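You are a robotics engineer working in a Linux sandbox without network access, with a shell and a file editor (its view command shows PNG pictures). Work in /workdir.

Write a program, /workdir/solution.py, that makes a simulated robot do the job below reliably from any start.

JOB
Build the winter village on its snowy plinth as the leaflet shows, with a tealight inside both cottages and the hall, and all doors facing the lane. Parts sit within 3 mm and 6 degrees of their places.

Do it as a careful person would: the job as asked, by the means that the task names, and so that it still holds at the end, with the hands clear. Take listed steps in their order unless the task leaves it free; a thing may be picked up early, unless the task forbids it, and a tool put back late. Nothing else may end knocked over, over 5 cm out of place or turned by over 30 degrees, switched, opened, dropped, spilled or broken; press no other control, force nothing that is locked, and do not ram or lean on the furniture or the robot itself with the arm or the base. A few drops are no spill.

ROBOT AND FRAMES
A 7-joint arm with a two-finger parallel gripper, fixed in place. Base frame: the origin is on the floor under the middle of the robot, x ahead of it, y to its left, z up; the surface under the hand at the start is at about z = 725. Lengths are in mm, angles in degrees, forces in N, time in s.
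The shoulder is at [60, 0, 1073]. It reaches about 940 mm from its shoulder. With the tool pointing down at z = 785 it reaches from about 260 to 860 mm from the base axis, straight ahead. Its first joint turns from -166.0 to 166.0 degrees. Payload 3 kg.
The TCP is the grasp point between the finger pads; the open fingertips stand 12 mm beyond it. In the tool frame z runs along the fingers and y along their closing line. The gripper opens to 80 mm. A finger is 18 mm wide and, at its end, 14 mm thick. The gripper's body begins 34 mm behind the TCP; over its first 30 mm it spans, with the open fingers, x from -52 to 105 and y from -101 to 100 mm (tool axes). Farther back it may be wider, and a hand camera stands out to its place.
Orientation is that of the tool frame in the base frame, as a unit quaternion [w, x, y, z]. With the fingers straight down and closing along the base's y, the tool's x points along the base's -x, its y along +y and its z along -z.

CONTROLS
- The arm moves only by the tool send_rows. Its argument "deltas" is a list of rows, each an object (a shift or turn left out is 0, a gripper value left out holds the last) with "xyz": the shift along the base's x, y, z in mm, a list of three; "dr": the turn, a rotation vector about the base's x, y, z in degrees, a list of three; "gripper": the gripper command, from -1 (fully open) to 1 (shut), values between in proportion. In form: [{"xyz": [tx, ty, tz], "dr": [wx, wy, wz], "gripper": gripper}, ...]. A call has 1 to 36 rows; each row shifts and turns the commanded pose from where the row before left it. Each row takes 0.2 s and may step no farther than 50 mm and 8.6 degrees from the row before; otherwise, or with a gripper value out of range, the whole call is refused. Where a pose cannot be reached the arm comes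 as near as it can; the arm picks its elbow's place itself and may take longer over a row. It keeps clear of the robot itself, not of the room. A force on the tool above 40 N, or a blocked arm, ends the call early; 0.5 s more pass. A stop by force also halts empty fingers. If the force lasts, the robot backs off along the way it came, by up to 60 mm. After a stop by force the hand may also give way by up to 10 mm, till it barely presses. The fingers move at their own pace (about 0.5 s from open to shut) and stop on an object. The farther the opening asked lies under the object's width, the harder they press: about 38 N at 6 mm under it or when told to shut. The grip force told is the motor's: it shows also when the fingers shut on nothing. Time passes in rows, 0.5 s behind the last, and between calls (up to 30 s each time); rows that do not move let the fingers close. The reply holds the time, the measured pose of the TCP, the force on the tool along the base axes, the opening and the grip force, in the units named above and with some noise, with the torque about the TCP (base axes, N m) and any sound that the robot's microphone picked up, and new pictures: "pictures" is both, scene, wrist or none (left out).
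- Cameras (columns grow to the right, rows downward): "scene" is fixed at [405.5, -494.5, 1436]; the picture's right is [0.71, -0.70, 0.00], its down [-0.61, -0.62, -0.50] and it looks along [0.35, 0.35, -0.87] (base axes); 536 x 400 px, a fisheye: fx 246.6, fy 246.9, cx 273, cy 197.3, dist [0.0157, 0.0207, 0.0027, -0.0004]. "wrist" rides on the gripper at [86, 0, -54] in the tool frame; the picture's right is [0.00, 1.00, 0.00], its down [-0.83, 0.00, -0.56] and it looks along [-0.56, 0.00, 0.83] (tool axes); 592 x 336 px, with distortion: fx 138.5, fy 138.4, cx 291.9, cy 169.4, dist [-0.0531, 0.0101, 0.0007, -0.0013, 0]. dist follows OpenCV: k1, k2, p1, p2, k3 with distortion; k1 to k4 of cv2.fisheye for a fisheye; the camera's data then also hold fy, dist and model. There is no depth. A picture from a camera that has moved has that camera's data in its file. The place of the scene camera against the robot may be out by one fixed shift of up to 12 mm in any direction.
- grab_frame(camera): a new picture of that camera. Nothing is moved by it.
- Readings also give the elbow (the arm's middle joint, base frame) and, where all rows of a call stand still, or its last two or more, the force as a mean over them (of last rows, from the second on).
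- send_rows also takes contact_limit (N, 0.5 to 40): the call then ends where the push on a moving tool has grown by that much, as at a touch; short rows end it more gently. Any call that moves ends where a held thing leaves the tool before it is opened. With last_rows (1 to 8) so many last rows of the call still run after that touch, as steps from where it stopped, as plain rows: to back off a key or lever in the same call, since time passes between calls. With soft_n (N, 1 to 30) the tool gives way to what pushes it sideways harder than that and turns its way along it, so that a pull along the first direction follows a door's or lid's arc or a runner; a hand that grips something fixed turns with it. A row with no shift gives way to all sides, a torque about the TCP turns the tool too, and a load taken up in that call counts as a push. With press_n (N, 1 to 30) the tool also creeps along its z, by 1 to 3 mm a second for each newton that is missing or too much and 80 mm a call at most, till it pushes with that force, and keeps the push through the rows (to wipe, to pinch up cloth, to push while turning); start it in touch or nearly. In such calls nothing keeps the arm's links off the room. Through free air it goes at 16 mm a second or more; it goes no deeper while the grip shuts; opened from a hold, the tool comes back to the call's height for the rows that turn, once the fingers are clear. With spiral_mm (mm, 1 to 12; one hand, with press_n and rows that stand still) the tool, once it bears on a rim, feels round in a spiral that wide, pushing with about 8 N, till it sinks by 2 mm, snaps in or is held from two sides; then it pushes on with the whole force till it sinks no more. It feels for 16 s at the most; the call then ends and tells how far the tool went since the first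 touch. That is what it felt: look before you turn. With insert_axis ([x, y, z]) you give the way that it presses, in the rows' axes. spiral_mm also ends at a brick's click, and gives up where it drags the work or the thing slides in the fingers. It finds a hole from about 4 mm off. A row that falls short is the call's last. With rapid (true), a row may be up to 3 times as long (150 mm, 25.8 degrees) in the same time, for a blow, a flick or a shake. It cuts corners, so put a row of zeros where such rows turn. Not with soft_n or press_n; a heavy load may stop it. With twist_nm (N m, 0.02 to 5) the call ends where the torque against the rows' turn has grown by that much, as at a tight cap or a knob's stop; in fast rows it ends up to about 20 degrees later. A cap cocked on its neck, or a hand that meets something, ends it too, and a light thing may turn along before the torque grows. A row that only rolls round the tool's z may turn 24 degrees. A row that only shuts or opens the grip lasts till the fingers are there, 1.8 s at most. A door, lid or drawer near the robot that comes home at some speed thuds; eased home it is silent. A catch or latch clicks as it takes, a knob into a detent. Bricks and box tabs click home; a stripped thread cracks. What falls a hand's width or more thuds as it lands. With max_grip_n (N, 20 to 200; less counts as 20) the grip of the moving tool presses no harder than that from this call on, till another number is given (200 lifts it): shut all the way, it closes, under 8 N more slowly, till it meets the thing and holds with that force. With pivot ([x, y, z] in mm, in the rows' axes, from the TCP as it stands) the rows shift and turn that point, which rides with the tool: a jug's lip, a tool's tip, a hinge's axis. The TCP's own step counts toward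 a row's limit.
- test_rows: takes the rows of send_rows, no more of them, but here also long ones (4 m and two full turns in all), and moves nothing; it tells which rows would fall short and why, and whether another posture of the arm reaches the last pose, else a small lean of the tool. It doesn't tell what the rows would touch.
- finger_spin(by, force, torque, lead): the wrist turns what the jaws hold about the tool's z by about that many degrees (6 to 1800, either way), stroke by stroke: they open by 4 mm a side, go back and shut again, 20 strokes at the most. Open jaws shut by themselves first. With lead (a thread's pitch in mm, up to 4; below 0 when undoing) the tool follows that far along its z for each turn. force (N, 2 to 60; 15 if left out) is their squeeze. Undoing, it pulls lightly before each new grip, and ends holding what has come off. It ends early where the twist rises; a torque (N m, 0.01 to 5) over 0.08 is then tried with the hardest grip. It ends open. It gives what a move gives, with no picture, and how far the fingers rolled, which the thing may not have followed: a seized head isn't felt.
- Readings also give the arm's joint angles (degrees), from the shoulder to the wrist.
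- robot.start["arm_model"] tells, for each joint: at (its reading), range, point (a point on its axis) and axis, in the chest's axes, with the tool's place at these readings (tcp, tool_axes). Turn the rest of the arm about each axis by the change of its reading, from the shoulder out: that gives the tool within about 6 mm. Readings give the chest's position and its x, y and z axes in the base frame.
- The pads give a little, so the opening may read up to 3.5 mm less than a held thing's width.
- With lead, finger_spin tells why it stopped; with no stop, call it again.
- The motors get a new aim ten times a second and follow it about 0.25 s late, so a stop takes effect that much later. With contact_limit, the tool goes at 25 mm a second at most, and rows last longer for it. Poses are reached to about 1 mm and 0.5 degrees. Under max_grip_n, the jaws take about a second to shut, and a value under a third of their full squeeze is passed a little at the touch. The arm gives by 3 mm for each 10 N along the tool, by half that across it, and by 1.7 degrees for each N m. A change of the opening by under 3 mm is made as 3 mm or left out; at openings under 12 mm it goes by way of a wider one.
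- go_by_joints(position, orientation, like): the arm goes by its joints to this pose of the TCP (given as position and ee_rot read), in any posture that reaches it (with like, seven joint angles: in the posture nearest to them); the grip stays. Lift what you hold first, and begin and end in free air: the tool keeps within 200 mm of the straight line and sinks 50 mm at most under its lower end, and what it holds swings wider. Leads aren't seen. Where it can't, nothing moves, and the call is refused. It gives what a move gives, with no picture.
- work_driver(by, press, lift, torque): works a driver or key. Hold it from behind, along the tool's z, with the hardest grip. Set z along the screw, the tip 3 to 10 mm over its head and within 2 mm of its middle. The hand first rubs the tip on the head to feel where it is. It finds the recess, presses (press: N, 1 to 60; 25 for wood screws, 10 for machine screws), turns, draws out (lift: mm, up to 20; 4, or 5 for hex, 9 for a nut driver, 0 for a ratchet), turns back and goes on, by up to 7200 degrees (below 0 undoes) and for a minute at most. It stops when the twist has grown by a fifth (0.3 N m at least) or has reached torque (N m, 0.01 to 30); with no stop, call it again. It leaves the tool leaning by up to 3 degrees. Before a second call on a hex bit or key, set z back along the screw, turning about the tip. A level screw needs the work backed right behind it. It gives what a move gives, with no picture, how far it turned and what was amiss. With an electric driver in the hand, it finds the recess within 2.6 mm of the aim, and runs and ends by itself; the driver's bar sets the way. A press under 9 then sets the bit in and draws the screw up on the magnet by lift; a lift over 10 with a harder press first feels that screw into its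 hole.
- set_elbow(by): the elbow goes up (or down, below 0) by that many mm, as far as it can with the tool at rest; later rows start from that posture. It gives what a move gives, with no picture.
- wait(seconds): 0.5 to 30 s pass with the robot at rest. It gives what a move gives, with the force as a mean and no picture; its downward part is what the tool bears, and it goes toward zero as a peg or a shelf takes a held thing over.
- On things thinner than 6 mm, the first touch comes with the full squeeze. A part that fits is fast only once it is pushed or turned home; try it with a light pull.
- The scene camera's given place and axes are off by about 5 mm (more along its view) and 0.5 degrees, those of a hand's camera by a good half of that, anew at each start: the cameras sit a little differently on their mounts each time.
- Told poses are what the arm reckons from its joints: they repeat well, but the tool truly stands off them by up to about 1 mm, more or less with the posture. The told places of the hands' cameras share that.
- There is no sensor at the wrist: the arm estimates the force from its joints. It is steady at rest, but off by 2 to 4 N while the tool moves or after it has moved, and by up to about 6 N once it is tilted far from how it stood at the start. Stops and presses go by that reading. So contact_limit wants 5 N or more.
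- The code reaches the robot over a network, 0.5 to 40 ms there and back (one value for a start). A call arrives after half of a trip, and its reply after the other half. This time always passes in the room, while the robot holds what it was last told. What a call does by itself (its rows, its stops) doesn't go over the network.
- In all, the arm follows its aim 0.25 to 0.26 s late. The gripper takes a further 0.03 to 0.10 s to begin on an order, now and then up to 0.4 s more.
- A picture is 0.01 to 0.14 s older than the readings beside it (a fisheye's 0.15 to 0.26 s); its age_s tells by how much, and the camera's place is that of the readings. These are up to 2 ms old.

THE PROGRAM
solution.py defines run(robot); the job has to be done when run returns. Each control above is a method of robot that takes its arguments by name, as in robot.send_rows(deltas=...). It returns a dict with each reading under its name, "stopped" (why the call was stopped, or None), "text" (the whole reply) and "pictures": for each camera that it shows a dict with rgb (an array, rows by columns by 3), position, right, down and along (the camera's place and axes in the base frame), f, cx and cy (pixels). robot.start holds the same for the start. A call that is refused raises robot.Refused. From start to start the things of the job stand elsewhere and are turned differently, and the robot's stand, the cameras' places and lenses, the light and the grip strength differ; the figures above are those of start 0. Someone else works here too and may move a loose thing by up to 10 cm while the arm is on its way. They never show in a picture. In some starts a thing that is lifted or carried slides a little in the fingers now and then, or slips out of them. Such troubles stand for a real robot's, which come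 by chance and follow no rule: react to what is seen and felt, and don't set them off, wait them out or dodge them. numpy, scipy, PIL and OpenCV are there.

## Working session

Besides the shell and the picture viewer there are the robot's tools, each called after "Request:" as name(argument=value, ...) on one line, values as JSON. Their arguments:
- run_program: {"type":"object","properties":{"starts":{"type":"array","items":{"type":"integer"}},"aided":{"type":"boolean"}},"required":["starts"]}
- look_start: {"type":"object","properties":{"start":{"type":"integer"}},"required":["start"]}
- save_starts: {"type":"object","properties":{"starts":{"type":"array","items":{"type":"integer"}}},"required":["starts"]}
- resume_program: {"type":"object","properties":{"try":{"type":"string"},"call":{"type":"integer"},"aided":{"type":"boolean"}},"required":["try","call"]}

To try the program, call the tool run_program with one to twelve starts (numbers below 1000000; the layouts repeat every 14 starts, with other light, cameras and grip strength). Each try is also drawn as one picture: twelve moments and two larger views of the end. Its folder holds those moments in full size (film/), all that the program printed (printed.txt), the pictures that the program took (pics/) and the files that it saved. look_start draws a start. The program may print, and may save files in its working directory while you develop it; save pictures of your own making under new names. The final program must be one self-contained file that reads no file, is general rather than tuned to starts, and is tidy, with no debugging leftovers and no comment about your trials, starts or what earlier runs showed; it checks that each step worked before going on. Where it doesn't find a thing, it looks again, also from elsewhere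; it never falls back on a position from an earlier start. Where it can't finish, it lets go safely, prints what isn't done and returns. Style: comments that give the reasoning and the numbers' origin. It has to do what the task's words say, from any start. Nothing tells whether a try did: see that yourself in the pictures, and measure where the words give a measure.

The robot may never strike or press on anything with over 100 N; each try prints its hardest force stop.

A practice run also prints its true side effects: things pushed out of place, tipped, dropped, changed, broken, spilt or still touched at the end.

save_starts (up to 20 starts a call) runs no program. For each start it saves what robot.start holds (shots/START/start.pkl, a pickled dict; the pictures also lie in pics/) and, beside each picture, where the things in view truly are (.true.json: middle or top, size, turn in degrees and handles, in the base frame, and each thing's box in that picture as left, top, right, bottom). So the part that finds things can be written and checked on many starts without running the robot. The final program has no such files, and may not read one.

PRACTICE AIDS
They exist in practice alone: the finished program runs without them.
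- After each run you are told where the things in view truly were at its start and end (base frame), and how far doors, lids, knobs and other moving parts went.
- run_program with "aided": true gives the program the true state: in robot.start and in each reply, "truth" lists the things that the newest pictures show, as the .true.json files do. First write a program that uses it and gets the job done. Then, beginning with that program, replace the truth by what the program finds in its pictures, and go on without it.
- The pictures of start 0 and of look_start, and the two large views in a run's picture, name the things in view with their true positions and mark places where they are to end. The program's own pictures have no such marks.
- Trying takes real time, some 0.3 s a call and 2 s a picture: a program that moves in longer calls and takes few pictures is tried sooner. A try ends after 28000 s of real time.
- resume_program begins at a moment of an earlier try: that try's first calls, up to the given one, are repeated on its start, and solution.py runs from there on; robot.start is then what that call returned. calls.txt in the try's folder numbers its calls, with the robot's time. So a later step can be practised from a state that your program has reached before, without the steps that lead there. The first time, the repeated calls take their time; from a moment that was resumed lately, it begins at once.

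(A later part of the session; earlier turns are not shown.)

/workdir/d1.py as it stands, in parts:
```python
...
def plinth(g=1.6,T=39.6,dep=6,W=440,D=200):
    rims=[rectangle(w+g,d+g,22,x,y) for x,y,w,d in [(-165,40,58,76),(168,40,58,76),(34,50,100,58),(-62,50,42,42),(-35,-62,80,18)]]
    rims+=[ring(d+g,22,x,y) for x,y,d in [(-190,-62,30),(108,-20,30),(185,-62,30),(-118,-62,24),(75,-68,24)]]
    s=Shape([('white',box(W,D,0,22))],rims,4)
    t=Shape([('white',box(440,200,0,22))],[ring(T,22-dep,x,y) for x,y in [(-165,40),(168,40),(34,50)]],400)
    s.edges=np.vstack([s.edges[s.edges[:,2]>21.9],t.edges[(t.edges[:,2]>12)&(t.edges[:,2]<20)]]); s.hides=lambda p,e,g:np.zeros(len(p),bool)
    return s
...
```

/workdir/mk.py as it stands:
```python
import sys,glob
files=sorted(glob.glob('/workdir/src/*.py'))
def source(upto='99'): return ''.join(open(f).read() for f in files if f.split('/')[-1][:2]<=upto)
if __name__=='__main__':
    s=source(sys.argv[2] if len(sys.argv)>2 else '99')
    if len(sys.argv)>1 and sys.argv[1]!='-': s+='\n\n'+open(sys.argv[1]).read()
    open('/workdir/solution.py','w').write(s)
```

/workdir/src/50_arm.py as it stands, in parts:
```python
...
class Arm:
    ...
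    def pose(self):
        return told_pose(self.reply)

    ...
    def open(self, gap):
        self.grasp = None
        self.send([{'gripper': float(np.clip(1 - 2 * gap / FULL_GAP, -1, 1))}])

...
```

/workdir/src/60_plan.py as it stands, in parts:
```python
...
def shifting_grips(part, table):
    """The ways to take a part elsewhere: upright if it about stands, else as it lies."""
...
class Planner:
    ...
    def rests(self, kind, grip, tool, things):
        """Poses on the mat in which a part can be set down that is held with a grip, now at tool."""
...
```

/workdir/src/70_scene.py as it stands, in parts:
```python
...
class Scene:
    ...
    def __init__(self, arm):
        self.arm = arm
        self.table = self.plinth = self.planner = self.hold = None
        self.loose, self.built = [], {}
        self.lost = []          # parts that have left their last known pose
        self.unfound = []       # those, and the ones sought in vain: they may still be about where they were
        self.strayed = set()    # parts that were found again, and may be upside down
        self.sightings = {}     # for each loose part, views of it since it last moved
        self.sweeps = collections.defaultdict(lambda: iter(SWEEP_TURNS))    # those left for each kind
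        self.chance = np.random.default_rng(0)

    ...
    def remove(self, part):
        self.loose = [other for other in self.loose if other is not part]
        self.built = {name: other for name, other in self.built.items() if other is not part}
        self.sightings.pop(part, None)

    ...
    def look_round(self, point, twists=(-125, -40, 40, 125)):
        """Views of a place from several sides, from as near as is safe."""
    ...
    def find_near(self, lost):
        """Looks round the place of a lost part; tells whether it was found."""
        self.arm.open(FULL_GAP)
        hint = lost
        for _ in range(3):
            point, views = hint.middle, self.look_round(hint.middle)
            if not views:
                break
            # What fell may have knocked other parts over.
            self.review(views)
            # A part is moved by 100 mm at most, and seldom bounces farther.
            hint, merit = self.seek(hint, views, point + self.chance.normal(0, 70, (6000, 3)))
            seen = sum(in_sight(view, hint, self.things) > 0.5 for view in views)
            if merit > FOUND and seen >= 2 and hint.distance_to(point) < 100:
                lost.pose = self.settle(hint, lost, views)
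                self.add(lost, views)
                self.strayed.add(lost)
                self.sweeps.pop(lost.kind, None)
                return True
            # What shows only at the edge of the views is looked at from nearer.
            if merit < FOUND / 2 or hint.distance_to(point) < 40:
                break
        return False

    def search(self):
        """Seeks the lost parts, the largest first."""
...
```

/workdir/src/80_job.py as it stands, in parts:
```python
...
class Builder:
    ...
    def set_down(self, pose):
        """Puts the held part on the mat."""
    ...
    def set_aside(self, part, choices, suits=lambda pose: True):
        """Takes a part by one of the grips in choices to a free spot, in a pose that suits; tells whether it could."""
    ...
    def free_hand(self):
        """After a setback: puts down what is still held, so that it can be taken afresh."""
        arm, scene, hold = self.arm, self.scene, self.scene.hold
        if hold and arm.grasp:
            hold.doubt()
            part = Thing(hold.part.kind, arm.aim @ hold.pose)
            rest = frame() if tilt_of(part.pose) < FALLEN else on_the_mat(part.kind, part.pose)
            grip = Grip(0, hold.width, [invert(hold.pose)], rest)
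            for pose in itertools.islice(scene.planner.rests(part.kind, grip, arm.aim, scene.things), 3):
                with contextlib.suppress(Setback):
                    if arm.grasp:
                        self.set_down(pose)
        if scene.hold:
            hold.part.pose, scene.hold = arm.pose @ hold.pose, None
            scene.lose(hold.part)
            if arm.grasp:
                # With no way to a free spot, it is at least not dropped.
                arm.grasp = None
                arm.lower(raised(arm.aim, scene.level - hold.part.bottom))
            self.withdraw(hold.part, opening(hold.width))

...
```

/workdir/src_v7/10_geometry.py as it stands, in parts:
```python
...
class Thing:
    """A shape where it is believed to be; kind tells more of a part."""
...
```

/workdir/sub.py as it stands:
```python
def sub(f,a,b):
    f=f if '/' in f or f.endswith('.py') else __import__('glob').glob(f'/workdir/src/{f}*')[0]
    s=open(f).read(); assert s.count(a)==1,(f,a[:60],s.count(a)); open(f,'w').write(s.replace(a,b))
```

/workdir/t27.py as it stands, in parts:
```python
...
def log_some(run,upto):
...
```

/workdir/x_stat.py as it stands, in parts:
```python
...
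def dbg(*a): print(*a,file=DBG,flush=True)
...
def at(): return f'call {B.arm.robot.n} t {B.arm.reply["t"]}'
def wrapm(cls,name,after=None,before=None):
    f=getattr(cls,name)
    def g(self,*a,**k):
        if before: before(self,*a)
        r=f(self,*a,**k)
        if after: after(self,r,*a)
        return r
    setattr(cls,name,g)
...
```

Request:
run_program(starts=[100,114,105,106], aided=true)

```text
start 100: the program ran to its end; ended at 1148 s after 670 calls; force stops 0; side effects: none; picture: runs/043_start100/film.png
truly, at the start (base frame, mm): snowy plinth middle [392.0, -93.0, 736.0], turned 97.0 degrees; battery tealight middle [662.0, 41.0, 743.0], turned -67.0 degrees; red cottage middle [371.0, -421.0, 756.0], turned 96.0 degrees; short snowy roof middle [587.0, -627.0, 754.0], turned 124.0 degrees; battery tealight middle [618.0, -71.0, 743.0], turned 142.0 degrees; cream church hall middle [383.0, 416.0, 756.0], turned 144.0 degrees; long snowy roof middle [413.0, 281.0, 755.0], turned -26.0 degrees; battery tealight middle [661.0, -231.0, 743.0], turned 43.0 degrees; blue cottage middle [584.0, 152.0, 756.0], turned -20.0 degrees; short snowy roof middle [670.0, -442.0, 754.0], turned 91.0 degrees; cream church tower middle [576.0, 373.0, 769.0], turned -59.0 degrees; brown belfry middle [296.0, 218.0, 744.0], turned 158.0 degrees; teal spire middle [531.0, 265.0, 756.0], turned 60.0 degrees; green wooden fir middle [543.0, -393.0, 762.0], turned -76.0 degrees; green wooden fir middle [454.0, -512.0, 762.0], turned -179.0 degrees; green wooden fir middle [564.0, -169.0, 762.0], turned 60.0 degrees
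truly, at the end (base frame, mm): snowy plinth middle [392.0, -93.0, 736.0], turned 97.0 degrees; red cottage middle [373.0, -262.0, 771.0], turned 97.0 degrees; short snowy roof middle [332.0, 69.0, 824.0], turned 98.0 degrees; cream church hall middle [338.0, -66.0, 771.0], turned 98.0 degrees; long snowy roof middle [338.0, -66.0, 825.0], turned -82.0 degrees; blue cottage middle [332.0, 69.0, 771.0], turned 97.0 degrees; short snowy roof middle [372.0, -262.0, 824.0], turned 97.0 degrees; cream church tower middle [350.0, -161.0, 784.0], turned 97.0 degrees; brown belfry middle [350.0, -161.0, 840.0], turned 97.0 degrees; teal spire middle [349.0, -161.0, 884.0], turned 7.0 degrees; green wooden fir middle [399.0, 16.0, 777.0], turned -84.0 degrees; green wooden fir middle [430.0, 98.0, 777.0], turned 131.0 degrees; green wooden fir middle [477.0, -274.0, 777.0], turned 142.0 degrees; black lamp post middle [468.0, -202.0, 777.0], turned 155.0 degrees; black lamp post middle [451.0, -10.0, 777.0], turned 156.0 degrees; brown picket fence middle [458.0, -120.0, 759.0], turned 97.0 degrees
Setback: it is not between the fingers.
Seeking the tealight.
Setback: it slipped in the fingers.
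Seeking the tealight.
Setback: it slipped in the fingers.
Seeking the fir.
Seeking the fir.
{}
cpu 203 built 18 calls 670 + 0

start 114: the program ran to its end; ended at 973 s after 594 calls; force stops 0; side effects: none; picture: runs/043_start114/film.png
truly, at the start (base frame, mm): snowy plinth middle [392.0, -93.0, 736.0], turned 97.0 degrees; battery tealight middle [662.0, 41.0, 743.0], turned -67.0 degrees; red cottage middle [371.0, -421.0, 756.0], turned 96.0 degrees; short snowy roof middle [587.0, -627.0, 754.0], turned 124.0 degrees; battery tealight middle [618.0, -71.0, 743.0], turned 142.0 degrees; cream church hall middle [383.0, 416.0, 756.0], turned 144.0 degrees; long snowy roof middle [413.0, 281.0, 755.0], turned -26.0 degrees; battery tealight middle [661.0, -231.0, 743.0], turned 43.0 degrees; blue cottage middle [584.0, 152.0, 756.0], turned -20.0 degrees; short snowy roof middle [670.0, -442.0, 754.0], turned 91.0 degrees; cream church tower middle [576.0, 373.0, 769.0], turned -59.0 degrees; brown belfry middle [296.0, 218.0, 744.0], turned 158.0 degrees; teal spire middle [531.0, 265.0, 756.0], turned 60.0 degrees; green wooden fir middle [543.0, -393.0, 762.0], turned -76.0 degrees; green wooden fir middle [454.0, -512.0, 762.0], turned -179.0 degrees; green wooden fir middle [564.0, -169.0, 762.0], turned 60.0 degrees
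truly, at the end (base frame, mm): snowy plinth middle [392.0, -93.0, 736.0], turned 97.0 degrees; red cottage middle [373.0, -262.0, 771.0], turned 97.0 degrees; short snowy roof middle [333.0, 68.0, 824.0], turned 97.0 degrees; cream church hall middle [338.0, -66.0, 771.0], turned 97.0 degrees; long snowy roof middle [338.0, -66.0, 825.0], turned 97.0 degrees; blue cottage middle [332.0, 68.0, 771.0], turned 97.0 degrees; short snowy roof middle [373.0, -262.0, 824.0], turned 97.0 degrees; cream church tower middle [350.0, -162.0, 784.0], turned 97.0 degrees; brown belfry middle [350.0, -162.0, 840.0], turned 97.0 degrees; teal spire middle [349.0, -161.0, 884.0], turned 7.0 degrees; green wooden fir middle [398.0, 17.0, 777.0], turned -83.0 degrees; green wooden fir middle [430.0, 98.0, 777.0], turned 158.0 degrees; green wooden fir middle [477.0, -273.0, 777.0], turned 145.0 degrees; black lamp post middle [467.0, -203.0, 777.0], turned 155.0 degrees; black lamp post middle [450.0, -11.0, 777.0], turned 170.0 degrees; brown picket fence middle [458.0, -120.0, 759.0], turned 97.0 degrees
Setback: it slipped in the fingers.
Seeking the red cottage.
{}
cpu 146 built 18 calls 594 + 0

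start 105: the program ran to its end; ended at 901 s after 561 calls; force stops 0; side effects: none; picture: runs/043_start105/film.png
truly, at the start (base frame, mm): snowy plinth middle [484.0, 259.0, 736.0], turned -45.0 degrees; battery tealight middle [240.0, 623.0, 743.0], turned 121.0 degrees; red cottage middle [946.0, 54.0, 756.0], turned -147.0 degrees; short snowy roof middle [827.0, 219.0, 754.0], turned 48.0 degrees; battery tealight middle [737.0, 124.0, 743.0], turned -13.0 degrees; cream church hall middle [272.0, 220.0, 756.0], turned 158.0 degrees; long snowy roof middle [416.0, 706.0, 755.0], turned -18.0 degrees; battery tealight middle [545.0, 418.0, 743.0], turned 35.0 degrees; blue cottage middle [308.0, 471.0, 756.0], turned 136.0 degrees; short snowy roof middle [659.0, -98.0, 754.0], turned 78.0 degrees; cream church tower middle [67.0, 662.0, 769.0], turned -33.0 degrees; brown belfry middle [178.0, 386.0, 744.0], turned 105.0 degrees; teal spire middle [193.0, 470.0, 756.0], turned -96.0 degrees; green wooden fir middle [405.0, 65.0, 762.0], turned -153.0 degrees; green wooden fir middle [650.0, 306.0, 762.0], turned 156.0 degrees; green wooden fir middle [729.0, -45.0, 762.0], turned 151.0 degrees
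truly, at the end (base frame, mm): snowy plinth middle [484.0, 259.0, 736.0], turned -45.0 degrees; red cottage middle [394.0, 403.0, 771.0], turned -45.0 degrees; short snowy roof middle [632.0, 169.0, 824.0], turned -44.0 degrees; cream church hall middle [544.0, 270.0, 771.0], turned -45.0 degrees; long snowy roof middle [544.0, 271.0, 825.0], turned 135.0 degrees; blue cottage middle [631.0, 169.0, 771.0], turned -44.0 degrees; short snowy roof middle [394.0, 403.0, 824.0], turned 135.0 degrees; cream church tower middle [474.0, 338.0, 784.0], turned -44.0 degrees; brown belfry middle [474.0, 337.0, 840.0], turned 46.0 degrees; teal spire middle [474.0, 337.0, 884.0], turned -134.0 degrees; green wooden fir middle [547.0, 168.0, 777.0], turned -92.0 degrees; green wooden fir middle [573.0, 85.0, 777.0], turned 37.0 degrees; green wooden fir middle [304.0, 347.0, 777.0], turned 121.0 degrees; black lamp post middle [356.0, 297.0, 777.0], turned -23.0 degrees; black lamp post middle [489.0, 157.0, 778.0], turned 113.0 degrees; brown picket fence middle [416.0, 238.0, 759.0], turned 135.0 degrees
{}
cpu 150 built 18 calls 561 + 0

start 106: the program ran to its end; ended at 958 s after 560 calls; force stops 0; side effects: none; picture: runs/043_start106/film.png
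truly, at the start (base frame, mm): snowy plinth middle [433.0, 250.0, 736.0], turned -40.0 degrees; battery tealight middle [599.0, 387.0, 743.0], turned -121.0 degrees; red cottage middle [822.0, 84.0, 756.0], turned 30.0 degrees; short snowy roof middle [678.0, 64.0, 754.0], turned -87.0 degrees; battery tealight middle [397.0, 584.0, 743.0], turned 179.0 degrees; cream church hall middle [167.0, 460.0, 756.0], turned -34.0 degrees; long snowy roof middle [279.0, 554.0, 755.0], turned -171.0 degrees; battery tealight middle [457.0, 451.0, 743.0], turned -149.0 degrees; blue cottage middle [362.0, 779.0, 756.0], turned 47.0 degrees; short snowy roof middle [692.0, -86.0, 754.0], turned -76.0 degrees; cream church tower middle [220.0, 631.0, 769.0], turned -51.0 degrees; brown belfry middle [47.0, 460.0, 744.0], turned 134.0 degrees; teal spire middle [39.0, 545.0, 756.0], turned 49.0 degrees; green wooden fir middle [754.0, -11.0, 762.0], turned 177.0 degrees; green wooden fir middle [814.0, 338.0, 762.0], turned 21.0 degrees; green wooden fir middle [675.0, 282.0, 762.0], turned -113.0 degrees
truly, at the end (base frame, mm): snowy plinth middle [433.0, 250.0, 736.0], turned -40.0 degrees; red cottage middle [332.0, 386.0, 771.0], turned -40.0 degrees; short snowy roof middle [589.0, 173.0, 824.0], turned -40.0 degrees; cream church hall middle [491.0, 267.0, 771.0], turned -40.0 degrees; long snowy roof middle [491.0, 267.0, 825.0], turned 140.0 degrees; blue cottage middle [588.0, 173.0, 771.0], turned -40.0 degrees; short snowy roof middle [333.0, 386.0, 824.0], turned -40.0 degrees; cream church tower middle [418.0, 328.0, 784.0], turned -40.0 degrees; brown belfry middle [418.0, 329.0, 840.0], turned -40.0 degrees; teal spire middle [418.0, 329.0, 884.0], turned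 -40.0 degrees; green wooden fir middle [248.0, 325.0, 777.0], turned 152.0 degrees; green wooden fir middle [536.0, 85.0, 777.0], turned 41.0 degrees; green wooden fir middle [503.0, 165.0, 777.0], turned -63.0 degrees; black lamp post middle [303.0, 278.0, 777.0], turned 85.0 degrees; black lamp post middle [447.0, 150.0, 777.0], turned 123.0 degrees; brown picket fence middle [366.0, 225.0, 759.0], turned 140.0 degrees
Setback: parts have been moved.
Seeking the short roof.
{}
cpu 168 built 18 calls 560 + 0
```

```bash
cd /workdir; cp x_stat.py x_gone.py; cat >> x_gone.py <<'E'

GONE=[]
def steal(b,r,step,turn):
    victim=['tower','belfry'][int(b.scene.plinth.pose[0,3]>400)]
    if step.name==victim and not GONE:
        GONE.append(1); sc=b.scene; part=sc.built[victim]; pose=part.pose.copy()
        ok=b.set_aside(part,shifting_grips(part,sc.table)); dbg('STOLEN',victim,ok,at(),part.middle)
        sc.remove(part); sc.unfound.append(Thing(part.kind,part.pose.copy())); part.pose=pose; sc.built[victim]=part
        old=sc.review
        def blind(views):
            sc.built.pop(victim,None); keep=dict(sc.built)
            try: old(views)
            finally: sc.built[victim]=part
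        sc.review=blind
        lose=sc.lose
        def lose2(p):
            if p is part: sc.review=old; sc.lose=lose
            lose(p)
        sc.lose=lose2
wrapm(Builder,'place',steal)
E
python mk.py x_gone.py; for s in 100 114 105 106; do python ev.py 043_start$s | grep -E "SETBACK|SLID|ASIDE" | cut -c1-200; done
```

```text
(no output)
```

Request:
run_program(starts=[2,9], aided=true)

```text
start 2: the program ran to its end; ended at 2151 s after 1025 calls; force stops 0; side effects: none; picture: runs/044_start2/film.png
truly, at the start (base frame, mm): snowy plinth middle [392.0, -93.0, 736.0], turned 97.0 degrees; battery tealight middle [662.0, 42.0, 743.0], turned -67.0 degrees; red cottage middle [372.0, -421.0, 756.0], turned 96.0 degrees; short snowy roof middle [588.0, -627.0, 754.0], turned 124.0 degrees; battery tealight middle [618.0, -71.0, 743.0], turned 142.0 degrees; cream church hall middle [383.0, 416.0, 756.0], turned 144.0 degrees; long snowy roof middle [413.0, 281.0, 755.0], turned -26.0 degrees; battery tealight middle [661.0, -231.0, 743.0], turned 43.0 degrees; blue cottage middle [584.0, 152.0, 756.0], turned -20.0 degrees; short snowy roof middle [670.0, -442.0, 754.0], turned 91.0 degrees; cream church tower middle [576.0, 374.0, 769.0], turned -59.0 degrees; brown belfry middle [296.0, 219.0, 744.0], turned 158.0 degrees; teal spire middle [531.0, 265.0, 756.0], turned 60.0 degrees; green wooden fir middle [544.0, -393.0, 762.0], turned -76.0 degrees; green wooden fir middle [454.0, -512.0, 762.0], turned -179.0 degrees; green wooden fir middle [564.0, -169.0, 762.0], turned 60.0 degrees
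truly, at the end (base frame, mm): snowy plinth middle [391.0, -93.0, 736.0], turned 97.0 degrees; red cottage middle [372.0, -261.0, 771.0], turned 98.0 degrees; short snowy roof middle [332.0, 69.0, 824.0], turned 97.0 degrees; cream church hall middle [337.0, -66.0, 771.0], turned 97.0 degrees; long snowy roof middle [338.0, -66.0, 825.0], turned -83.0 degrees; blue cottage middle [331.0, 69.0, 771.0], turned 97.0 degrees; short snowy roof middle [373.0, -261.0, 824.0], turned 98.0 degrees; cream church tower middle [44.0, -191.0, 67.0], turned 73.0 degrees; brown belfry middle [-202.0, -108.0, 67.0], turned -117.0 degrees; teal spire middle [531.0, 265.0, 756.0], turned 60.0 degrees; green wooden fir middle [398.0, 16.0, 777.0], turned -84.0 degrees; green wooden fir middle [429.0, 99.0, 777.0], turned 158.0 degrees; green wooden fir middle [477.0, -274.0, 777.0], turned 146.0 degrees; black lamp post middle [468.0, -202.0, 777.0], turned -115.0 degrees; black lamp post middle [449.0, -10.0, 777.0], turned 170.0 degrees; brown picket fence middle [457.0, -119.0, 760.0], turned 97.0 degrees
Setback: there is nothing under it.
Seeking the tower.
Seeking the belfry.
Setback: parts have been moved.
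Seeking the belfry.
Seeking the tower.
Setback: it is not to be seen.
Setback: it is not to be seen.
Setback: it is not to be seen.
Setback: it is not to be seen.
Setback: it is not to be seen.
Setback: it is not to be seen.
Setback: it is not to be seen.
Setback: it is not to be seen.
Setback: it is not to be seen.
Setback: it is not to be seen.
Setback: it is not to be seen.
Setback: it is not to be seen.
{'tower': 'it is not to be seen', 'belfry': 'parts have been moved', 'spire': 'what it stands on is missing'}
cpu 902 built 15 calls 1025 + 0

start 9: the program ran to its end; ended at 1662 s after 832 calls; force stops 0; side effects: none; picture: runs/044_start9/film.png
truly, at the start (base frame, mm): snowy plinth middle [451.0, -14.0, 736.0], turned -92.0 degrees; battery tealight middle [648.0, 202.0, 743.0], turned 21.0 degrees; red cottage middle [359.0, -523.0, 756.0], turned 44.0 degrees; short snowy roof middle [476.0, -386.0, 754.0], turned 32.0 degrees; battery tealight middle [631.0, 111.0, 743.0], turned -13.0 degrees; cream church hall middle [334.0, 282.0, 756.0], turned -33.0 degrees; long snowy roof middle [673.0, 320.0, 755.0], turned 104.0 degrees; battery tealight middle [708.0, -336.0, 743.0], turned 121.0 degrees; blue cottage middle [471.0, 302.0, 756.0], turned -178.0 degrees; short snowy roof middle [695.0, -480.0, 754.0], turned -168.0 degrees; cream church tower middle [328.0, 414.0, 769.0], turned -91.0 degrees; brown belfry middle [372.0, 506.0, 744.0], turned -94.0 degrees; teal spire middle [458.0, 464.0, 756.0], turned -50.0 degrees; green wooden fir middle [763.0, -264.0, 762.0], turned 92.0 degrees; green wooden fir middle [302.0, -194.0, 762.0], turned -178.0 degrees; green wooden fir middle [366.0, -437.0, 762.0], turned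 -161.0 degrees
truly, at the end (base frame, mm): snowy plinth middle [451.0, -14.0, 736.0], turned -92.0 degrees; red cottage middle [497.0, 149.0, 771.0], turned -92.0 degrees; short snowy roof middle [498.0, 149.0, 824.0], turned 88.0 degrees; cream church hall middle [499.0, -51.0, 771.0], turned -92.0 degrees; long snowy roof middle [500.0, -50.0, 825.0], turned 88.0 degrees; blue cottage middle [485.0, -184.0, 771.0], turned -92.0 degrees; short snowy roof middle [485.0, -184.0, 824.0], turned -92.0 degrees; cream church tower middle [503.0, 46.0, 784.0], turned -92.0 degrees; brown belfry middle [507.0, 321.0, 744.0], turned 178.0 degrees; teal spire middle [507.0, 321.0, 795.0], turned 43.0 degrees; green wooden fir middle [382.0, -197.0, 777.0], turned 61.0 degrees; green wooden fir middle [427.0, -122.0, 777.0], turned -105.0 degrees; green wooden fir middle [396.0, 177.0, 777.0], turned -178.0 degrees; black lamp post middle [393.0, 106.0, 777.0], turned 40.0 degrees; black lamp post middle [380.0, -87.0, 777.0], turned 134.0 degrees; brown picket fence middle [391.0, 23.0, 759.0], turned 87.0 degrees
Setback: there is nothing under it.
Seeking the spire.
Seeking the belfry.
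Setback: it is not to be seen.
Setback: it is not to be seen.
Setback: it is not to be seen.
Setback: it is not to be seen.
Setback: it is not to be seen.
Setback: it is not to be seen.
Setback: it is not to be seen.
Setback: it is not to be seen.
Setback: it is not to be seen.
Setback: it is not to be seen.
Setback: it is not to be seen.
Setback: it is not to be seen.
Setback: it is not to be seen.
{'belfry': 'it is not to be seen', 'spire': 'there is nothing under it'}
cpu 582 built 16 calls 832 + 0
```

```bash
cd /workdir; grep -n -A16 "placed tower" runs/044_start2/debug.txt | cut -c1-260; echo; grep -n -A22 "placed belfry" runs/044_start9/debug.txt | cut -c1-260
```

```text
21: placed tower call 316 t 521.9 off [-0.2 -0.3 -0. ] err [-0.  -0.4 -0.5] yaw 0.1 tilt 0/0
22- pick tower call 326 t 533.7 merit 0.94 lean 0 h 76 gap 41.6 of 42 err [ 0.4  0.2 -1.8] yaw 0.3 tilt 0/0
23-  FOUND tower [596.9 -47.4 768.5] call 332 t 546.5 err [-0.1  0.6 -0.5] yaw 0.1 tilt 0/0
24- ASIDE call 333 t 547.2 [596.9 -47.4 724.5] tilt 0
25-STOLEN tower True call 333 t 547.2 [596.9 -47.4 768.5]
26- pick belfry call 344 t 562.0 merit 0.97 lean 0 h 23 gap 37.4 of 38 err [ 0.7  0.5 -1.2] yaw -0.4 tilt 0/0
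27-  LOST tower [ 350.  -161.4  783.5] call 353 t 579.3 no truth
28-SETBACK there is nothing under it call 353 t 579.3 [350.6, -161.9, 835.3] 37.4
29-SETBACK the hand met something call 355 t 588.4 [597.6, -47.7, 835.0] 37.4
30-SETBACK the hand met something call 357 t 597.6 [597.0, -47.9, 835.0] 37.4
31-SETBACK the hand met something call 360 t 609.3 [597.7, -46.7, 827.9] 37.4
32-  LOST belfry [597.8 -46.8 824.6] call 360 t 609.3 err [-0.2  0.2 -1.4] yaw 0.3 tilt 0/0
33-  SOUGHT tower call 378 t 635.1 4 [305.6 125.5 798.4] merit 0.0 no truth
34-  SOUGHT tower call 394 t 676.2 4 [600.1 -44.2 769.5] merit 1.0 err [2.1 3.8 0.5] yaw 101.6 tilt 1/0
35-  SOUGHT tower call 408 t 718.6 4 [597.8 -47.6 770.5] merit 0.81 err [-0.2  0.4  1.5] yaw 0.3 tilt 180/0
36-  FOUND tower [597.7 -47.5 768.5] call 408 t 718.6 err [-0.3  0.5 -0.5] yaw 0.8 tilt 0/0
37-  SOUGHT belfry call 423 t 756.9 4 [597.4 -47.1 824.8] merit 1.05 err [ 0.4 -0.1 -0.2] yaw 0.3 tilt 1/0
--
40: placed tower call 447 t 813.6 off [-0.5 -0.  -0. ] err [-0.4 -0.1 -0.5] yaw 0.4 tilt 0/0
41-  LOST belfry [597.4 -47.1 824.8] call 451 t 821.1 no truth
42-SETBACK parts have been moved call 451 t 821.1 [596.8, -46.7, 876.8] 48.4
43-  SOUGHT belfry call 468 t 848.7 4 [ 349.8 -161.6  840. ] merit 0.79 err [-0.2 -0.6  0. ] yaw -0.4 tilt 0/0
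44-   [ 470 send_rows t 869.8  ['heard: thud'] [349.7, -161.2, 853.0] [-0.6, -0.4, 1.6] 79.9 ]
45-   [ 471 send_rows t 870.5  ['heard: thud'] [349.8, -161.2, 853.1] [-0.7, -0.3, 1.4] 79.9 ]
46-  LOST tower [ 349.6 -161.1  783.5] call 482 t 887.8 no truth
47-  SOUGHT belfry call 482 t 887.8 4 [ 232.2 -177.2  749.9] merit 0.36 no truth
48-  SOUGHT belfry call 499 t 931.1 4 [ 233.7 -203.4  736.7] merit 0.23 no truth
49-  SOUGHT belfry call 513 t 966.7 4 [ 825.2 -250.5  750.1] merit 0.0 no truth
50-  SOUGHT belfry call 541 t 1025.7 12 [ 684.8 -706.8  740.3] merit 0.37 no truth
51-  SOUGHT belfry call 564 t 1096.4 4 [ 728.4 -702.4  741. ] merit 0.37 no truth
52-  SOUGHT belfry call 576 t 1128.5 4 [ 730.2 -703.7  738.8] merit 0.33 no truth
53-  SOUGHT tower call 596 t 1169.2 4 [306.4 109.4 801.8] merit 0.0 no truth
54-  SOUGHT tower call 611 t 1211.2 4 [291.8 128.7 801.4] merit 0.71 no truth
55-  SOUGHT tower call 629 t 1257.2 4 [330.8 -35.3 767.4] merit 0.47 no truth
56-  SOUGHT tower call 646 t 1300.6 4 [245.5 -29.8 764.3] merit 0.03 no truth

23: placed belfry call 327 t 540.3 off [-0.6 -0.3 -0. ] err [-0.2 -0.1  0. ] yaw 0.6 tilt 0/0
24- pick belfry call 337 t 556.0 merit 1.00 lean 0 h 23 gap 37.8 of 38 err [-0.5  0.  -1. ] yaw 0.4 tilt 0/0
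25-  FOUND belfry [506.5 321.1 744. ] call 344 t 572.2 err [-0.5  0.1  0. ] yaw -0.4 tilt 0/0
26- ASIDE call 345 t 573.0 [506.5 321.1 724.5] tilt 0
27-STOLEN belfry True call 345 t 573.0 [506.5 321.1 744. ]
28- pick spire call 355 t 589.3 merit 0.11 lean -45 h 17 gap 40.6 of 41 err [-0.3 -0.4  2. ] yaw -0.1 tilt 0/0
29-  LOST belfry [502.8  45.9 840. ] call 366 t 607.7 no truth
30-SETBACK there is nothing under it call 366 t 607.7 [503.1, 45.0, 861.2] 40.6
31-  FOUND spire [506.5 321.1 757.2] call 373 t 623.5 err [ -0.5   0.1 -37.8] yaw -0.4 tilt 0/0
32-  LOST spire [506.5 321.1 757.2] call 373 t 623.5 err [ -0.5   0.1 -37.8] yaw -0.4 tilt 0/0
33- ASIDE call 373 t 623.5 [506.5 321.1 724.5] tilt 0
34-  SOUGHT spire call 391 t 650.0 4 [500.6 321.3 758.2] merit 0.62 err [ -6.4   0.3 -36.8] yaw 6.8 tilt 58/0
35-  FOUND spire [500.6 321.3 758.2] call 391 t 650.0 err [ -6.4   0.3 -36.8] yaw 6.8 tilt 58/0
36-  SOUGHT belfry call 406 t 686.0 4 [773.2 -98.9 752.9] merit 0.0 no truth
37-  SOUGHT belfry call 419 t 723.1 4 [258.2 261.8 740.6] merit 0.27 no truth
38-  SOUGHT belfry call 445 t 782.2 12 [ 676.1 -608.3  742.1] merit 0.38 no truth
39-  SOUGHT belfry call 468 t 853.1 4 [ 679.1 -611.3  744.4] merit 0.35 no truth
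40-  SOUGHT belfry call 482 t 894.2 4 [504.5 312.9 739.6] merit 0.89 err [-2.5 -8.1 -4.4] yaw -10.7 tilt 34/0
41-  SOUGHT belfry call 498 t 936.7 4 [239.8 274.2 745. ] merit 0.53 no truth
42-  SOUGHT belfry call 512 t 977.7 4 [494.4 324.6 743.4] merit 0.84 err [-12.6   3.6  -0.6] yaw -11.2 tilt 24/0
43-  SOUGHT belfry call 539 t 1039.6 12 [ 652.9 -606.4  741. ] merit 0.38 no truth
44-  SOUGHT belfry call 561 t 1110.1 4 [ 757.1 -615.3  737.2] merit 0.42 no truth
45-  SOUGHT belfry call 575 t 1145.8 4 [ 761.7 -609.5  736.4] merit 0.41 no truth
```

```bash
cd /workdir; python - <<'E'
from sub import sub
sub('80','''            for pose in itertools.islice(scene.planner.rests(part.kind, grip, arm.aim, scene.things), 3):
                with contextlib.suppress(Setback):
                    if arm.grasp:
                        self.set_down(pose)
''','''            taken = scene.things + scene.unfound
            for _ in range(3):
                pose = next(scene.planner.rests(part.kind, grip, arm.aim, taken), None) if arm.grasp else None
                if pose is not None:
                    with contextlib.suppress(Setback):
                        self.set_down(pose)
                    # Where that fails, a lost part may lie.
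                    taken.append(Thing(part.kind, pose))
''')
sub('70','''        for _ in range(3):
            point, views = hint.middle, self.look_round(hint.middle)
''','''        for _ in range(3):
            # The hand has to keep off a mere guess too, which may have the part on top of a house.
            self.unfound.append(hint)
            point, views = hint.middle, self.look_round(hint.middle)
''')
sub('70',"# those, and the ones sought in vain: they may still be about where they were","# where those, and the ones sought in vain, may be")
sub('x_gone.py',"ok=b.set_aside(part,shifting_grips(part,sc.table));","ok=b.set_aside(part,shifting_grips(part,sc.table),lambda p:SK.append(1) or len(SK)>16);")
sub('x_gone.py',"GONE=[]","GONE=[]; SK=[]")
E
grep -n "def rests" -A12 src/60_plan.py; python mk.py x_gone.py
```

```text
326:    def rests(self, kind, grip, tool, things):
327-        """Poses on the mat in which a part can be set down that is held with a grip, now at tool."""
328-        for spot in self.free_spots(tool[:3, 3], things):
329-            for turn in (0, 45, -45, 90, -90, 135, -135, 180):
330-                yaw = yaw_of(tool) + turn - yaw_of(grip.rest @ grip.poses[0])
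331-                part = Thing(kind, frame(spot, yaw) @ grip.rest)
332-                if all(part.gap_to(thing, 15) >= 15 for thing in things):
333-                    place = self.best_pose(part, grip, opening(grip.width), things, 1.0, lambda _: 0)
334-                    if place and place[0] < 0.2:
335-                        yield part.pose
336-
337-    def plan_aside(self, part, choices, things, failed=(), suits=lambda pose: True, village=()):
338-        """A plan that takes a part by one of the grips in choices to a free spot, in a pose that suits.
```

Request:
run_program(starts=[2,9], aided=true)

```text
start 2: the program ran to its end; ended at 1240 s after 730 calls; force stops 1, the hardest at 40 N; side effects: none; picture: runs/045_start2/film.png
truly, at the start (base frame, mm): snowy plinth middle [392.0, -93.0, 736.0], turned 97.0 degrees; battery tealight middle [662.0, 42.0, 743.0], turned -67.0 degrees; red cottage middle [372.0, -421.0, 756.0], turned 96.0 degrees; short snowy roof middle [588.0, -627.0, 754.0], turned 124.0 degrees; battery tealight middle [618.0, -71.0, 743.0], turned 142.0 degrees; cream church hall middle [383.0, 416.0, 756.0], turned 144.0 degrees; long snowy roof middle [413.0, 281.0, 755.0], turned -26.0 degrees; battery tealight middle [661.0, -231.0, 743.0], turned 43.0 degrees; blue cottage middle [584.0, 152.0, 756.0], turned -20.0 degrees; short snowy roof middle [670.0, -442.0, 754.0], turned 91.0 degrees; cream church tower middle [576.0, 374.0, 769.0], turned -59.0 degrees; brown belfry middle [296.0, 219.0, 744.0], turned 158.0 degrees; teal spire middle [531.0, 265.0, 756.0], turned 60.0 degrees; green wooden fir middle [544.0, -393.0, 762.0], turned -76.0 degrees; green wooden fir middle [454.0, -512.0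, 762.0], turned -179.0 degrees; green wooden fir middle [564.0, -169.0, 762.0], turned 60.0 degrees
truly, at the end (base frame, mm): snowy plinth middle [392.0, -93.0, 736.0], turned 97.0 degrees; red cottage middle [373.0, -262.0, 771.0], turned 97.0 degrees; short snowy roof middle [332.0, 69.0, 824.0], turned 97.0 degrees; cream church hall middle [339.0, -66.0, 771.0], turned 98.0 degrees; long snowy roof middle [339.0, -66.0, 825.0], turned 98.0 degrees; blue cottage middle [332.0, 69.0, 771.0], turned 97.0 degrees; short snowy roof middle [372.0, -262.0, 824.0], turned 97.0 degrees; cream church tower middle [350.0, -161.0, 784.0], turned 97.0 degrees; brown belfry middle [350.0, -162.0, 840.0], turned 97.0 degrees; teal spire middle [349.0, -162.0, 884.0], turned 7.0 degrees; green wooden fir middle [399.0, 16.0, 777.0], turned -84.0 degrees; green wooden fir middle [430.0, 99.0, 777.0], turned 157.0 degrees; green wooden fir middle [477.0, -274.0, 777.0], turned 142.0 degrees; black lamp post middle [468.0, -202.0, 777.0], turned 155.0 degrees; black lamp post middle [450.0, -10.0, 777.0], turned 171.0 degrees; brown picket fence middle [458.0, -120.0, 759.0], turned 97.0 degrees
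Setback: it slipped in the fingers.
Seeking the short roof.
Setback: there is nothing under it.
Seeking the tower.
Seeking the belfry.
{}
cpu 241 built 18 calls 723 + 0

start 9: the program ran to its end; ended at 1217 s after 706 calls; force stops 0; side effects: none; picture: runs/045_start9/film.png
truly, at the start (base frame, mm): snowy plinth middle [451.0, -14.0, 736.0], turned -92.0 degrees; battery tealight middle [648.0, 202.0, 743.0], turned 21.0 degrees; red cottage middle [359.0, -523.0, 756.0], turned 44.0 degrees; short snowy roof middle [476.0, -386.0, 754.0], turned 32.0 degrees; battery tealight middle [631.0, 111.0, 743.0], turned -13.0 degrees; cream church hall middle [334.0, 282.0, 756.0], turned -33.0 degrees; long snowy roof middle [673.0, 320.0, 755.0], turned 104.0 degrees; battery tealight middle [708.0, -336.0, 743.0], turned 121.0 degrees; blue cottage middle [471.0, 302.0, 756.0], turned -178.0 degrees; short snowy roof middle [695.0, -480.0, 754.0], turned -168.0 degrees; cream church tower middle [328.0, 414.0, 769.0], turned -91.0 degrees; brown belfry middle [372.0, 506.0, 744.0], turned -94.0 degrees; teal spire middle [458.0, 464.0, 756.0], turned -50.0 degrees; green wooden fir middle [763.0, -264.0, 762.0], turned 92.0 degrees; green wooden fir middle [302.0, -194.0, 762.0], turned -178.0 degrees; green wooden fir middle [366.0, -437.0, 762.0], turned -161.0 degrees
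truly, at the end (base frame, mm): snowy plinth middle [451.0, -14.0, 736.0], turned -92.0 degrees; red cottage middle [497.0, 149.0, 771.0], turned -92.0 degrees; short snowy roof middle [497.0, 148.0, 824.0], turned 88.0 degrees; cream church hall middle [500.0, -50.0, 771.0], turned -92.0 degrees; long snowy roof middle [500.0, -49.0, 825.0], turned 88.0 degrees; blue cottage middle [485.0, -183.0, 771.0], turned -92.0 degrees; short snowy roof middle [486.0, -184.0, 824.0], turned -92.0 degrees; cream church tower middle [503.0, 45.0, 784.0], turned -92.0 degrees; brown belfry middle [504.0, 46.0, 840.0], turned -93.0 degrees; teal spire middle [504.0, 46.0, 884.0], turned 87.0 degrees; green wooden fir middle [382.0, -197.0, 777.0], turned 60.0 degrees; green wooden fir middle [427.0, -121.0, 777.0], turned -105.0 degrees; green wooden fir middle [396.0, 178.0, 777.0], turned -178.0 degrees; black lamp post middle [393.0, 105.0, 777.0], turned 40.0 degrees; black lamp post middle [381.0, -87.0, 777.0], turned 133.0 degrees; brown picket fence middle [390.0, 23.0, 759.0], turned 88.0 degrees
Setback: there is nothing under it.
Seeking the spire.
Seeking the belfry.
{}
cpu 224 built 18 calls 706 + 0
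```

```bash
cd /workdir; grep -n -B3 -A4 -i "force\|REFUSED" runs/045_start2/debug.txt | cut -c1-330 | head -40; echo; grep -n -A14 "STOLEN" runs/045_start2/debug.txt | cut -c1-200
```

```text
2- pick tealight call 65 t 129.2 merit 0.36 lean 0 h 19 gap 36.7 of 38 err [-0.4 -0.3 -0.5] yaw 0.0 tilt 0/0
3- placed red cottage's tealight call 77 t 145.7 off [0.4 0.3 0. ] err [-0.5 -0.6 -0.3] yaw 0.0 tilt 0/0
4- pick tealight call 87 t 161.8 merit 0.25 lean -12 h 21 gap 36.7 of 38 err [ 0.5  0.2 -1.4] yaw 0.0 tilt 0/0
5:   [ 96 send_rows t 175.3 stopped in row 9: the force on the tool passed its limit at 40 N (the  [] [338.1, -65.2, 754.1] [0.3, 0.6, 0.8] 36.7 ]
6- placed hall's tealight call 99 t 178.9 off [ 0.3  0.  -0. ] err [-0.6 -0.8 -0.3] yaw 0.0 tilt 0/0
7- pick tealight call 110 t 194.6 merit 0.07 lean -12 h 25 gap 36.5 of 38 err [-0.1 -0.3 -1.1] yaw 0.0 tilt 0/0
8- placed blue cottage's tealight call 122 t 210.7 off [ 0.1 -0.5 -0. ] err [ 0.3 -0.1 -0.3] yaw 0.0 tilt 0/0
9- pick red cottage call 147 t 252.4 merit 0.97 lean 0 h 46 gap 57.4 of 58 err [-0.1 -0.6 -0.8] yaw 0.7 tilt 0/0
--
23- pick long roof call 288 t 482.4 merit 0.55 lean -12 h 52 gap 15.7 of 16 err [-0.4  0.2 -0.1] yaw -0.5 tilt 0/0
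24- placed hall's roof call 303 t 507.8 off [ 0.4  0.1 -0. ] err [-0.7  0.3  0.2] yaw -0.5 tilt 0/0
25- pick short roof call 315 t 528.7 merit 0.24 lean -24 h 58 gap 15.5 of 16 err [ 0.3  0.7 -1.8] yaw -0.3 tilt 0/0
26:   [ REFUSED go_by_joints it found no way there; nothing moved ]
27:   [ REFUSED go_by_joints it found no way there; nothing moved ]
28:   [ REFUSED go_by_joints it found no way there; nothing moved ]
29:   [ REFUSED go_by_joints it found no way there; nothing moved ]
30:   [ REFUSED go_by_joints it found no way there; nothing moved ]
31:   [ REFUSED go_by_joints it found no way there; nothing moved ]
32:   [ REFUSED go_by_joints it found no way there; nothing moved ]
33- placed blue cottage's roof call 331 t 555.7 off [-0.2 -0.4 -0. ] err [-0.4 -0.2  0.2] yaw -0.5 tilt 0/0
34- pick tower call 353 t 588.5 merit 0.88 lean 0 h 76 gap 41.6 of 42 err [ 0.3 -1.1 -1.2] yaw 0.3 tilt 0/0
35- placed tower call 366 t 610.2 off [ 0.4 -0.3 -0. ] err [-0.4 -0.4 -0.3] yaw -0.3 tilt 0/0
36- pick tower call 376 t 625.3 merit 0.94 lean 0 h 76 gap 41.6 of 42 err [-0.1  0.6 -0.9] yaw -0.2 tilt 0/0

39:STOLEN tower True call 384 t 643.7 [385.2 321.7 768.7]
40- pick belfry call 394 t 657.2 merit 0.97 lean 0 h 23 gap 37.4 of 38 err [-0.1 -0.2 -0.3] yaw -1.0 tilt 0/0
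41-  LOST tower [ 350.6 -161.4  783.7] call 403 t 676.5 no truth
42-SETBACK there is nothing under it call 403 t 676.5 [350.7, -161.6, 837.2] 37.4
43-  FOUND belfry [596.9 -47.3 744.2] call 409 t 695.1 err [0.9 0.7 0.2] yaw -0.3 tilt 0/0
44-  LOST belfry [596.9 -47.3 744.2] call 409 t 695.1 err [0.9 0.7 0.2] yaw -0.3 tilt 0/0
45- ASIDE call 409 t 695.1 [596.9 -47.3 724.7] tilt 0
46-  SOUGHT tower call 427 t 721.5 4 [293.8 116.5 799.4] merit 0.72 err [ -95.2 -201.5   30.4] yaw -118.2 tilt 112/0
47-  SOUGHT tower call 446 t 767.1 4 [388.1 318.5 768.5] merit 1.18 err [-0.9  0.5 -0.5] yaw -0.1 tilt 180/0
48-  SOUGHT tower call 458 t 800.3 4 [388.5 318.3 768.1] merit 1.23 err [-0.5  0.3 -0.9] yaw -0.2 tilt 180/0
49-  FOUND tower [388.6 318.4 768.7] call 458 t 800.3 err [-0.4  0.4 -0.3] yaw -0.2 tilt 0/0
50-  SOUGHT belfry call 476 t 842.2 4 [596.4 -48.  744.1] merit 1.09 err [0.4 0.  0.1] yaw 0.1 tilt 1/0
51-  FOUND belfry [596.4 -47.8 744.2] call 476 t 842.2 err [0.4 0.2 0.2] yaw 0.2 tilt 0/0
52- pick tower call 489 t 874.1 merit 0.92 lean 0 h 76 gap 41.8 of 42 err [ 0.1  0.4 -1.3] yaw -0.0 tilt 0/0
53- placed tower call 503 t 896.1 off [-0.2 -0.3 -0. ] err [ 0.  -0.4 -0.3] yaw 0.4 tilt 0/0
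```

```bash
cd /workdir; python t27.py 045_start2 90 99 t | cut -c1-220; python - <<'E'
import pickle,glob,re
exec(open('/workdir/t27.py').read().split("if __name__")[0])
st,L,cam=log_some('045_start2',100)
print(L[96][2]['stopped']); print(L[96][1]['deltas'][0],len(L[96][1]['deltas'])); print(L[76-2][2]['stopped'])
for run in ['043_start100','043_start114','043_start105','043_start106','045_start9','045_start2','037_start88','037_start89']:
    st,L,cam=log_some(run,800)
    out=[]
    for e in L[1:]:
        s=e[2]['stopped']
        if s: 
            m=re.search(r'(\d+(\.\d+)?) N',s); out.append(m.group(1) if m else '?')
    print(run,' '.join(out))
E
```

```text
90 send 1  12.0 168.9 [337.6, -65.3, 784.1] -8 [-0.4, -0.7, 0.7] 36.7 43.9 
91 send 1 PIC  169.6 [337.6, -65.3, 784.0] -8 [-0.3, -0.6, 0.6] 36.7 44.0 
92 send 1   170.7 [338.3, -65.0, 773.8] -8 [-0.9, -1.6, 1.0] 36.7 44.3 
93 send 1  6.0 171.4 [338.2, -64.8, 769.1] -8 [-1.2, -0.5, 2.4] 36.7 44.1 
94 send 1 PIC  172.1 [338.1, -64.8, 769.2] -8 [-1.2, -0.5, 2.4] 36.7 44.0 
95 send 1   173.2 [338.2, -64.8, 769.2] -8 [-1.4, -0.5, 2.5] 36.7 44.1 
96 send 10  6.0 175.3 [338.1, -65.2, 754.1] -8 [0.3, 0.6, 0.8] 36.7 43.8 stopped in row 9: the force on the tool passed its limit at 
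97 send 1   176.5 [338.0, -65.3, 754.1] -8 [-0.8, -0.6, 1.3] 43.7 0.0 
98 send 6   178.2 [337.9, -65.1, 846.8] -8 [-0.5, 0.7, 0.6] 43.7 0.1 
99 send 1 PIC  178.9 [338.0, -65.3, 846.6] -8 [-0.1, 0.9, 0.3] 43.7 0.1 
stopped in row 9: the force on the tool passed its limit at 40 N (the readings are from after the stop); the commanded pose is now the measured one
{'xyz': [np.float64(0.0), np.float64(0.0), np.float64(-2.3)], 'dr': [np.float64(2.990589521920665e-17), np.float64(2.646707181274805e-16), np.float64(-8.580074210566655e-17)]} 10
stopped in row 8: the force on the tool changed by as much as was asked; the commanded pose now lies on the row's line, as far along as the tool got
043_start100 ? ? ? ? ? ? ? ? ? ? ? ? ? ? ? ? ? ? ? ? ?
043_start114 ? ? ? ? ? ? ? ? ? ? ? ? ? ? ? ? ? ? ?
043_start105 ? ? ? ? ? ? ? ? ? ? ? ? ? ? ? ? ? ? ? ? ?
043_start106 ? ? ? ? ? ? ? ? ? ? ? ? ? ? ? ? ? ? ?
045_start9 ? ? ? ? ? ? ? ? ? ? ? ? ? ? ? ? ? ? ? ? ?
045_start2 ? 40 ? ? ? ? ? ? ? ? ? ? ? ? ? ? ? ? ? ? ? ?
037_start88 ? ? ? ? ? ? ? ? ? ? ? ? ? ? ? ? ? ? ? ? ? ? ? ? ?
037_start89 ? ? ? ? ? ? ? ? ? ? ? ? ? ? ? ? ? ? ? ? ? ? ? ? ? ? ? ?
```

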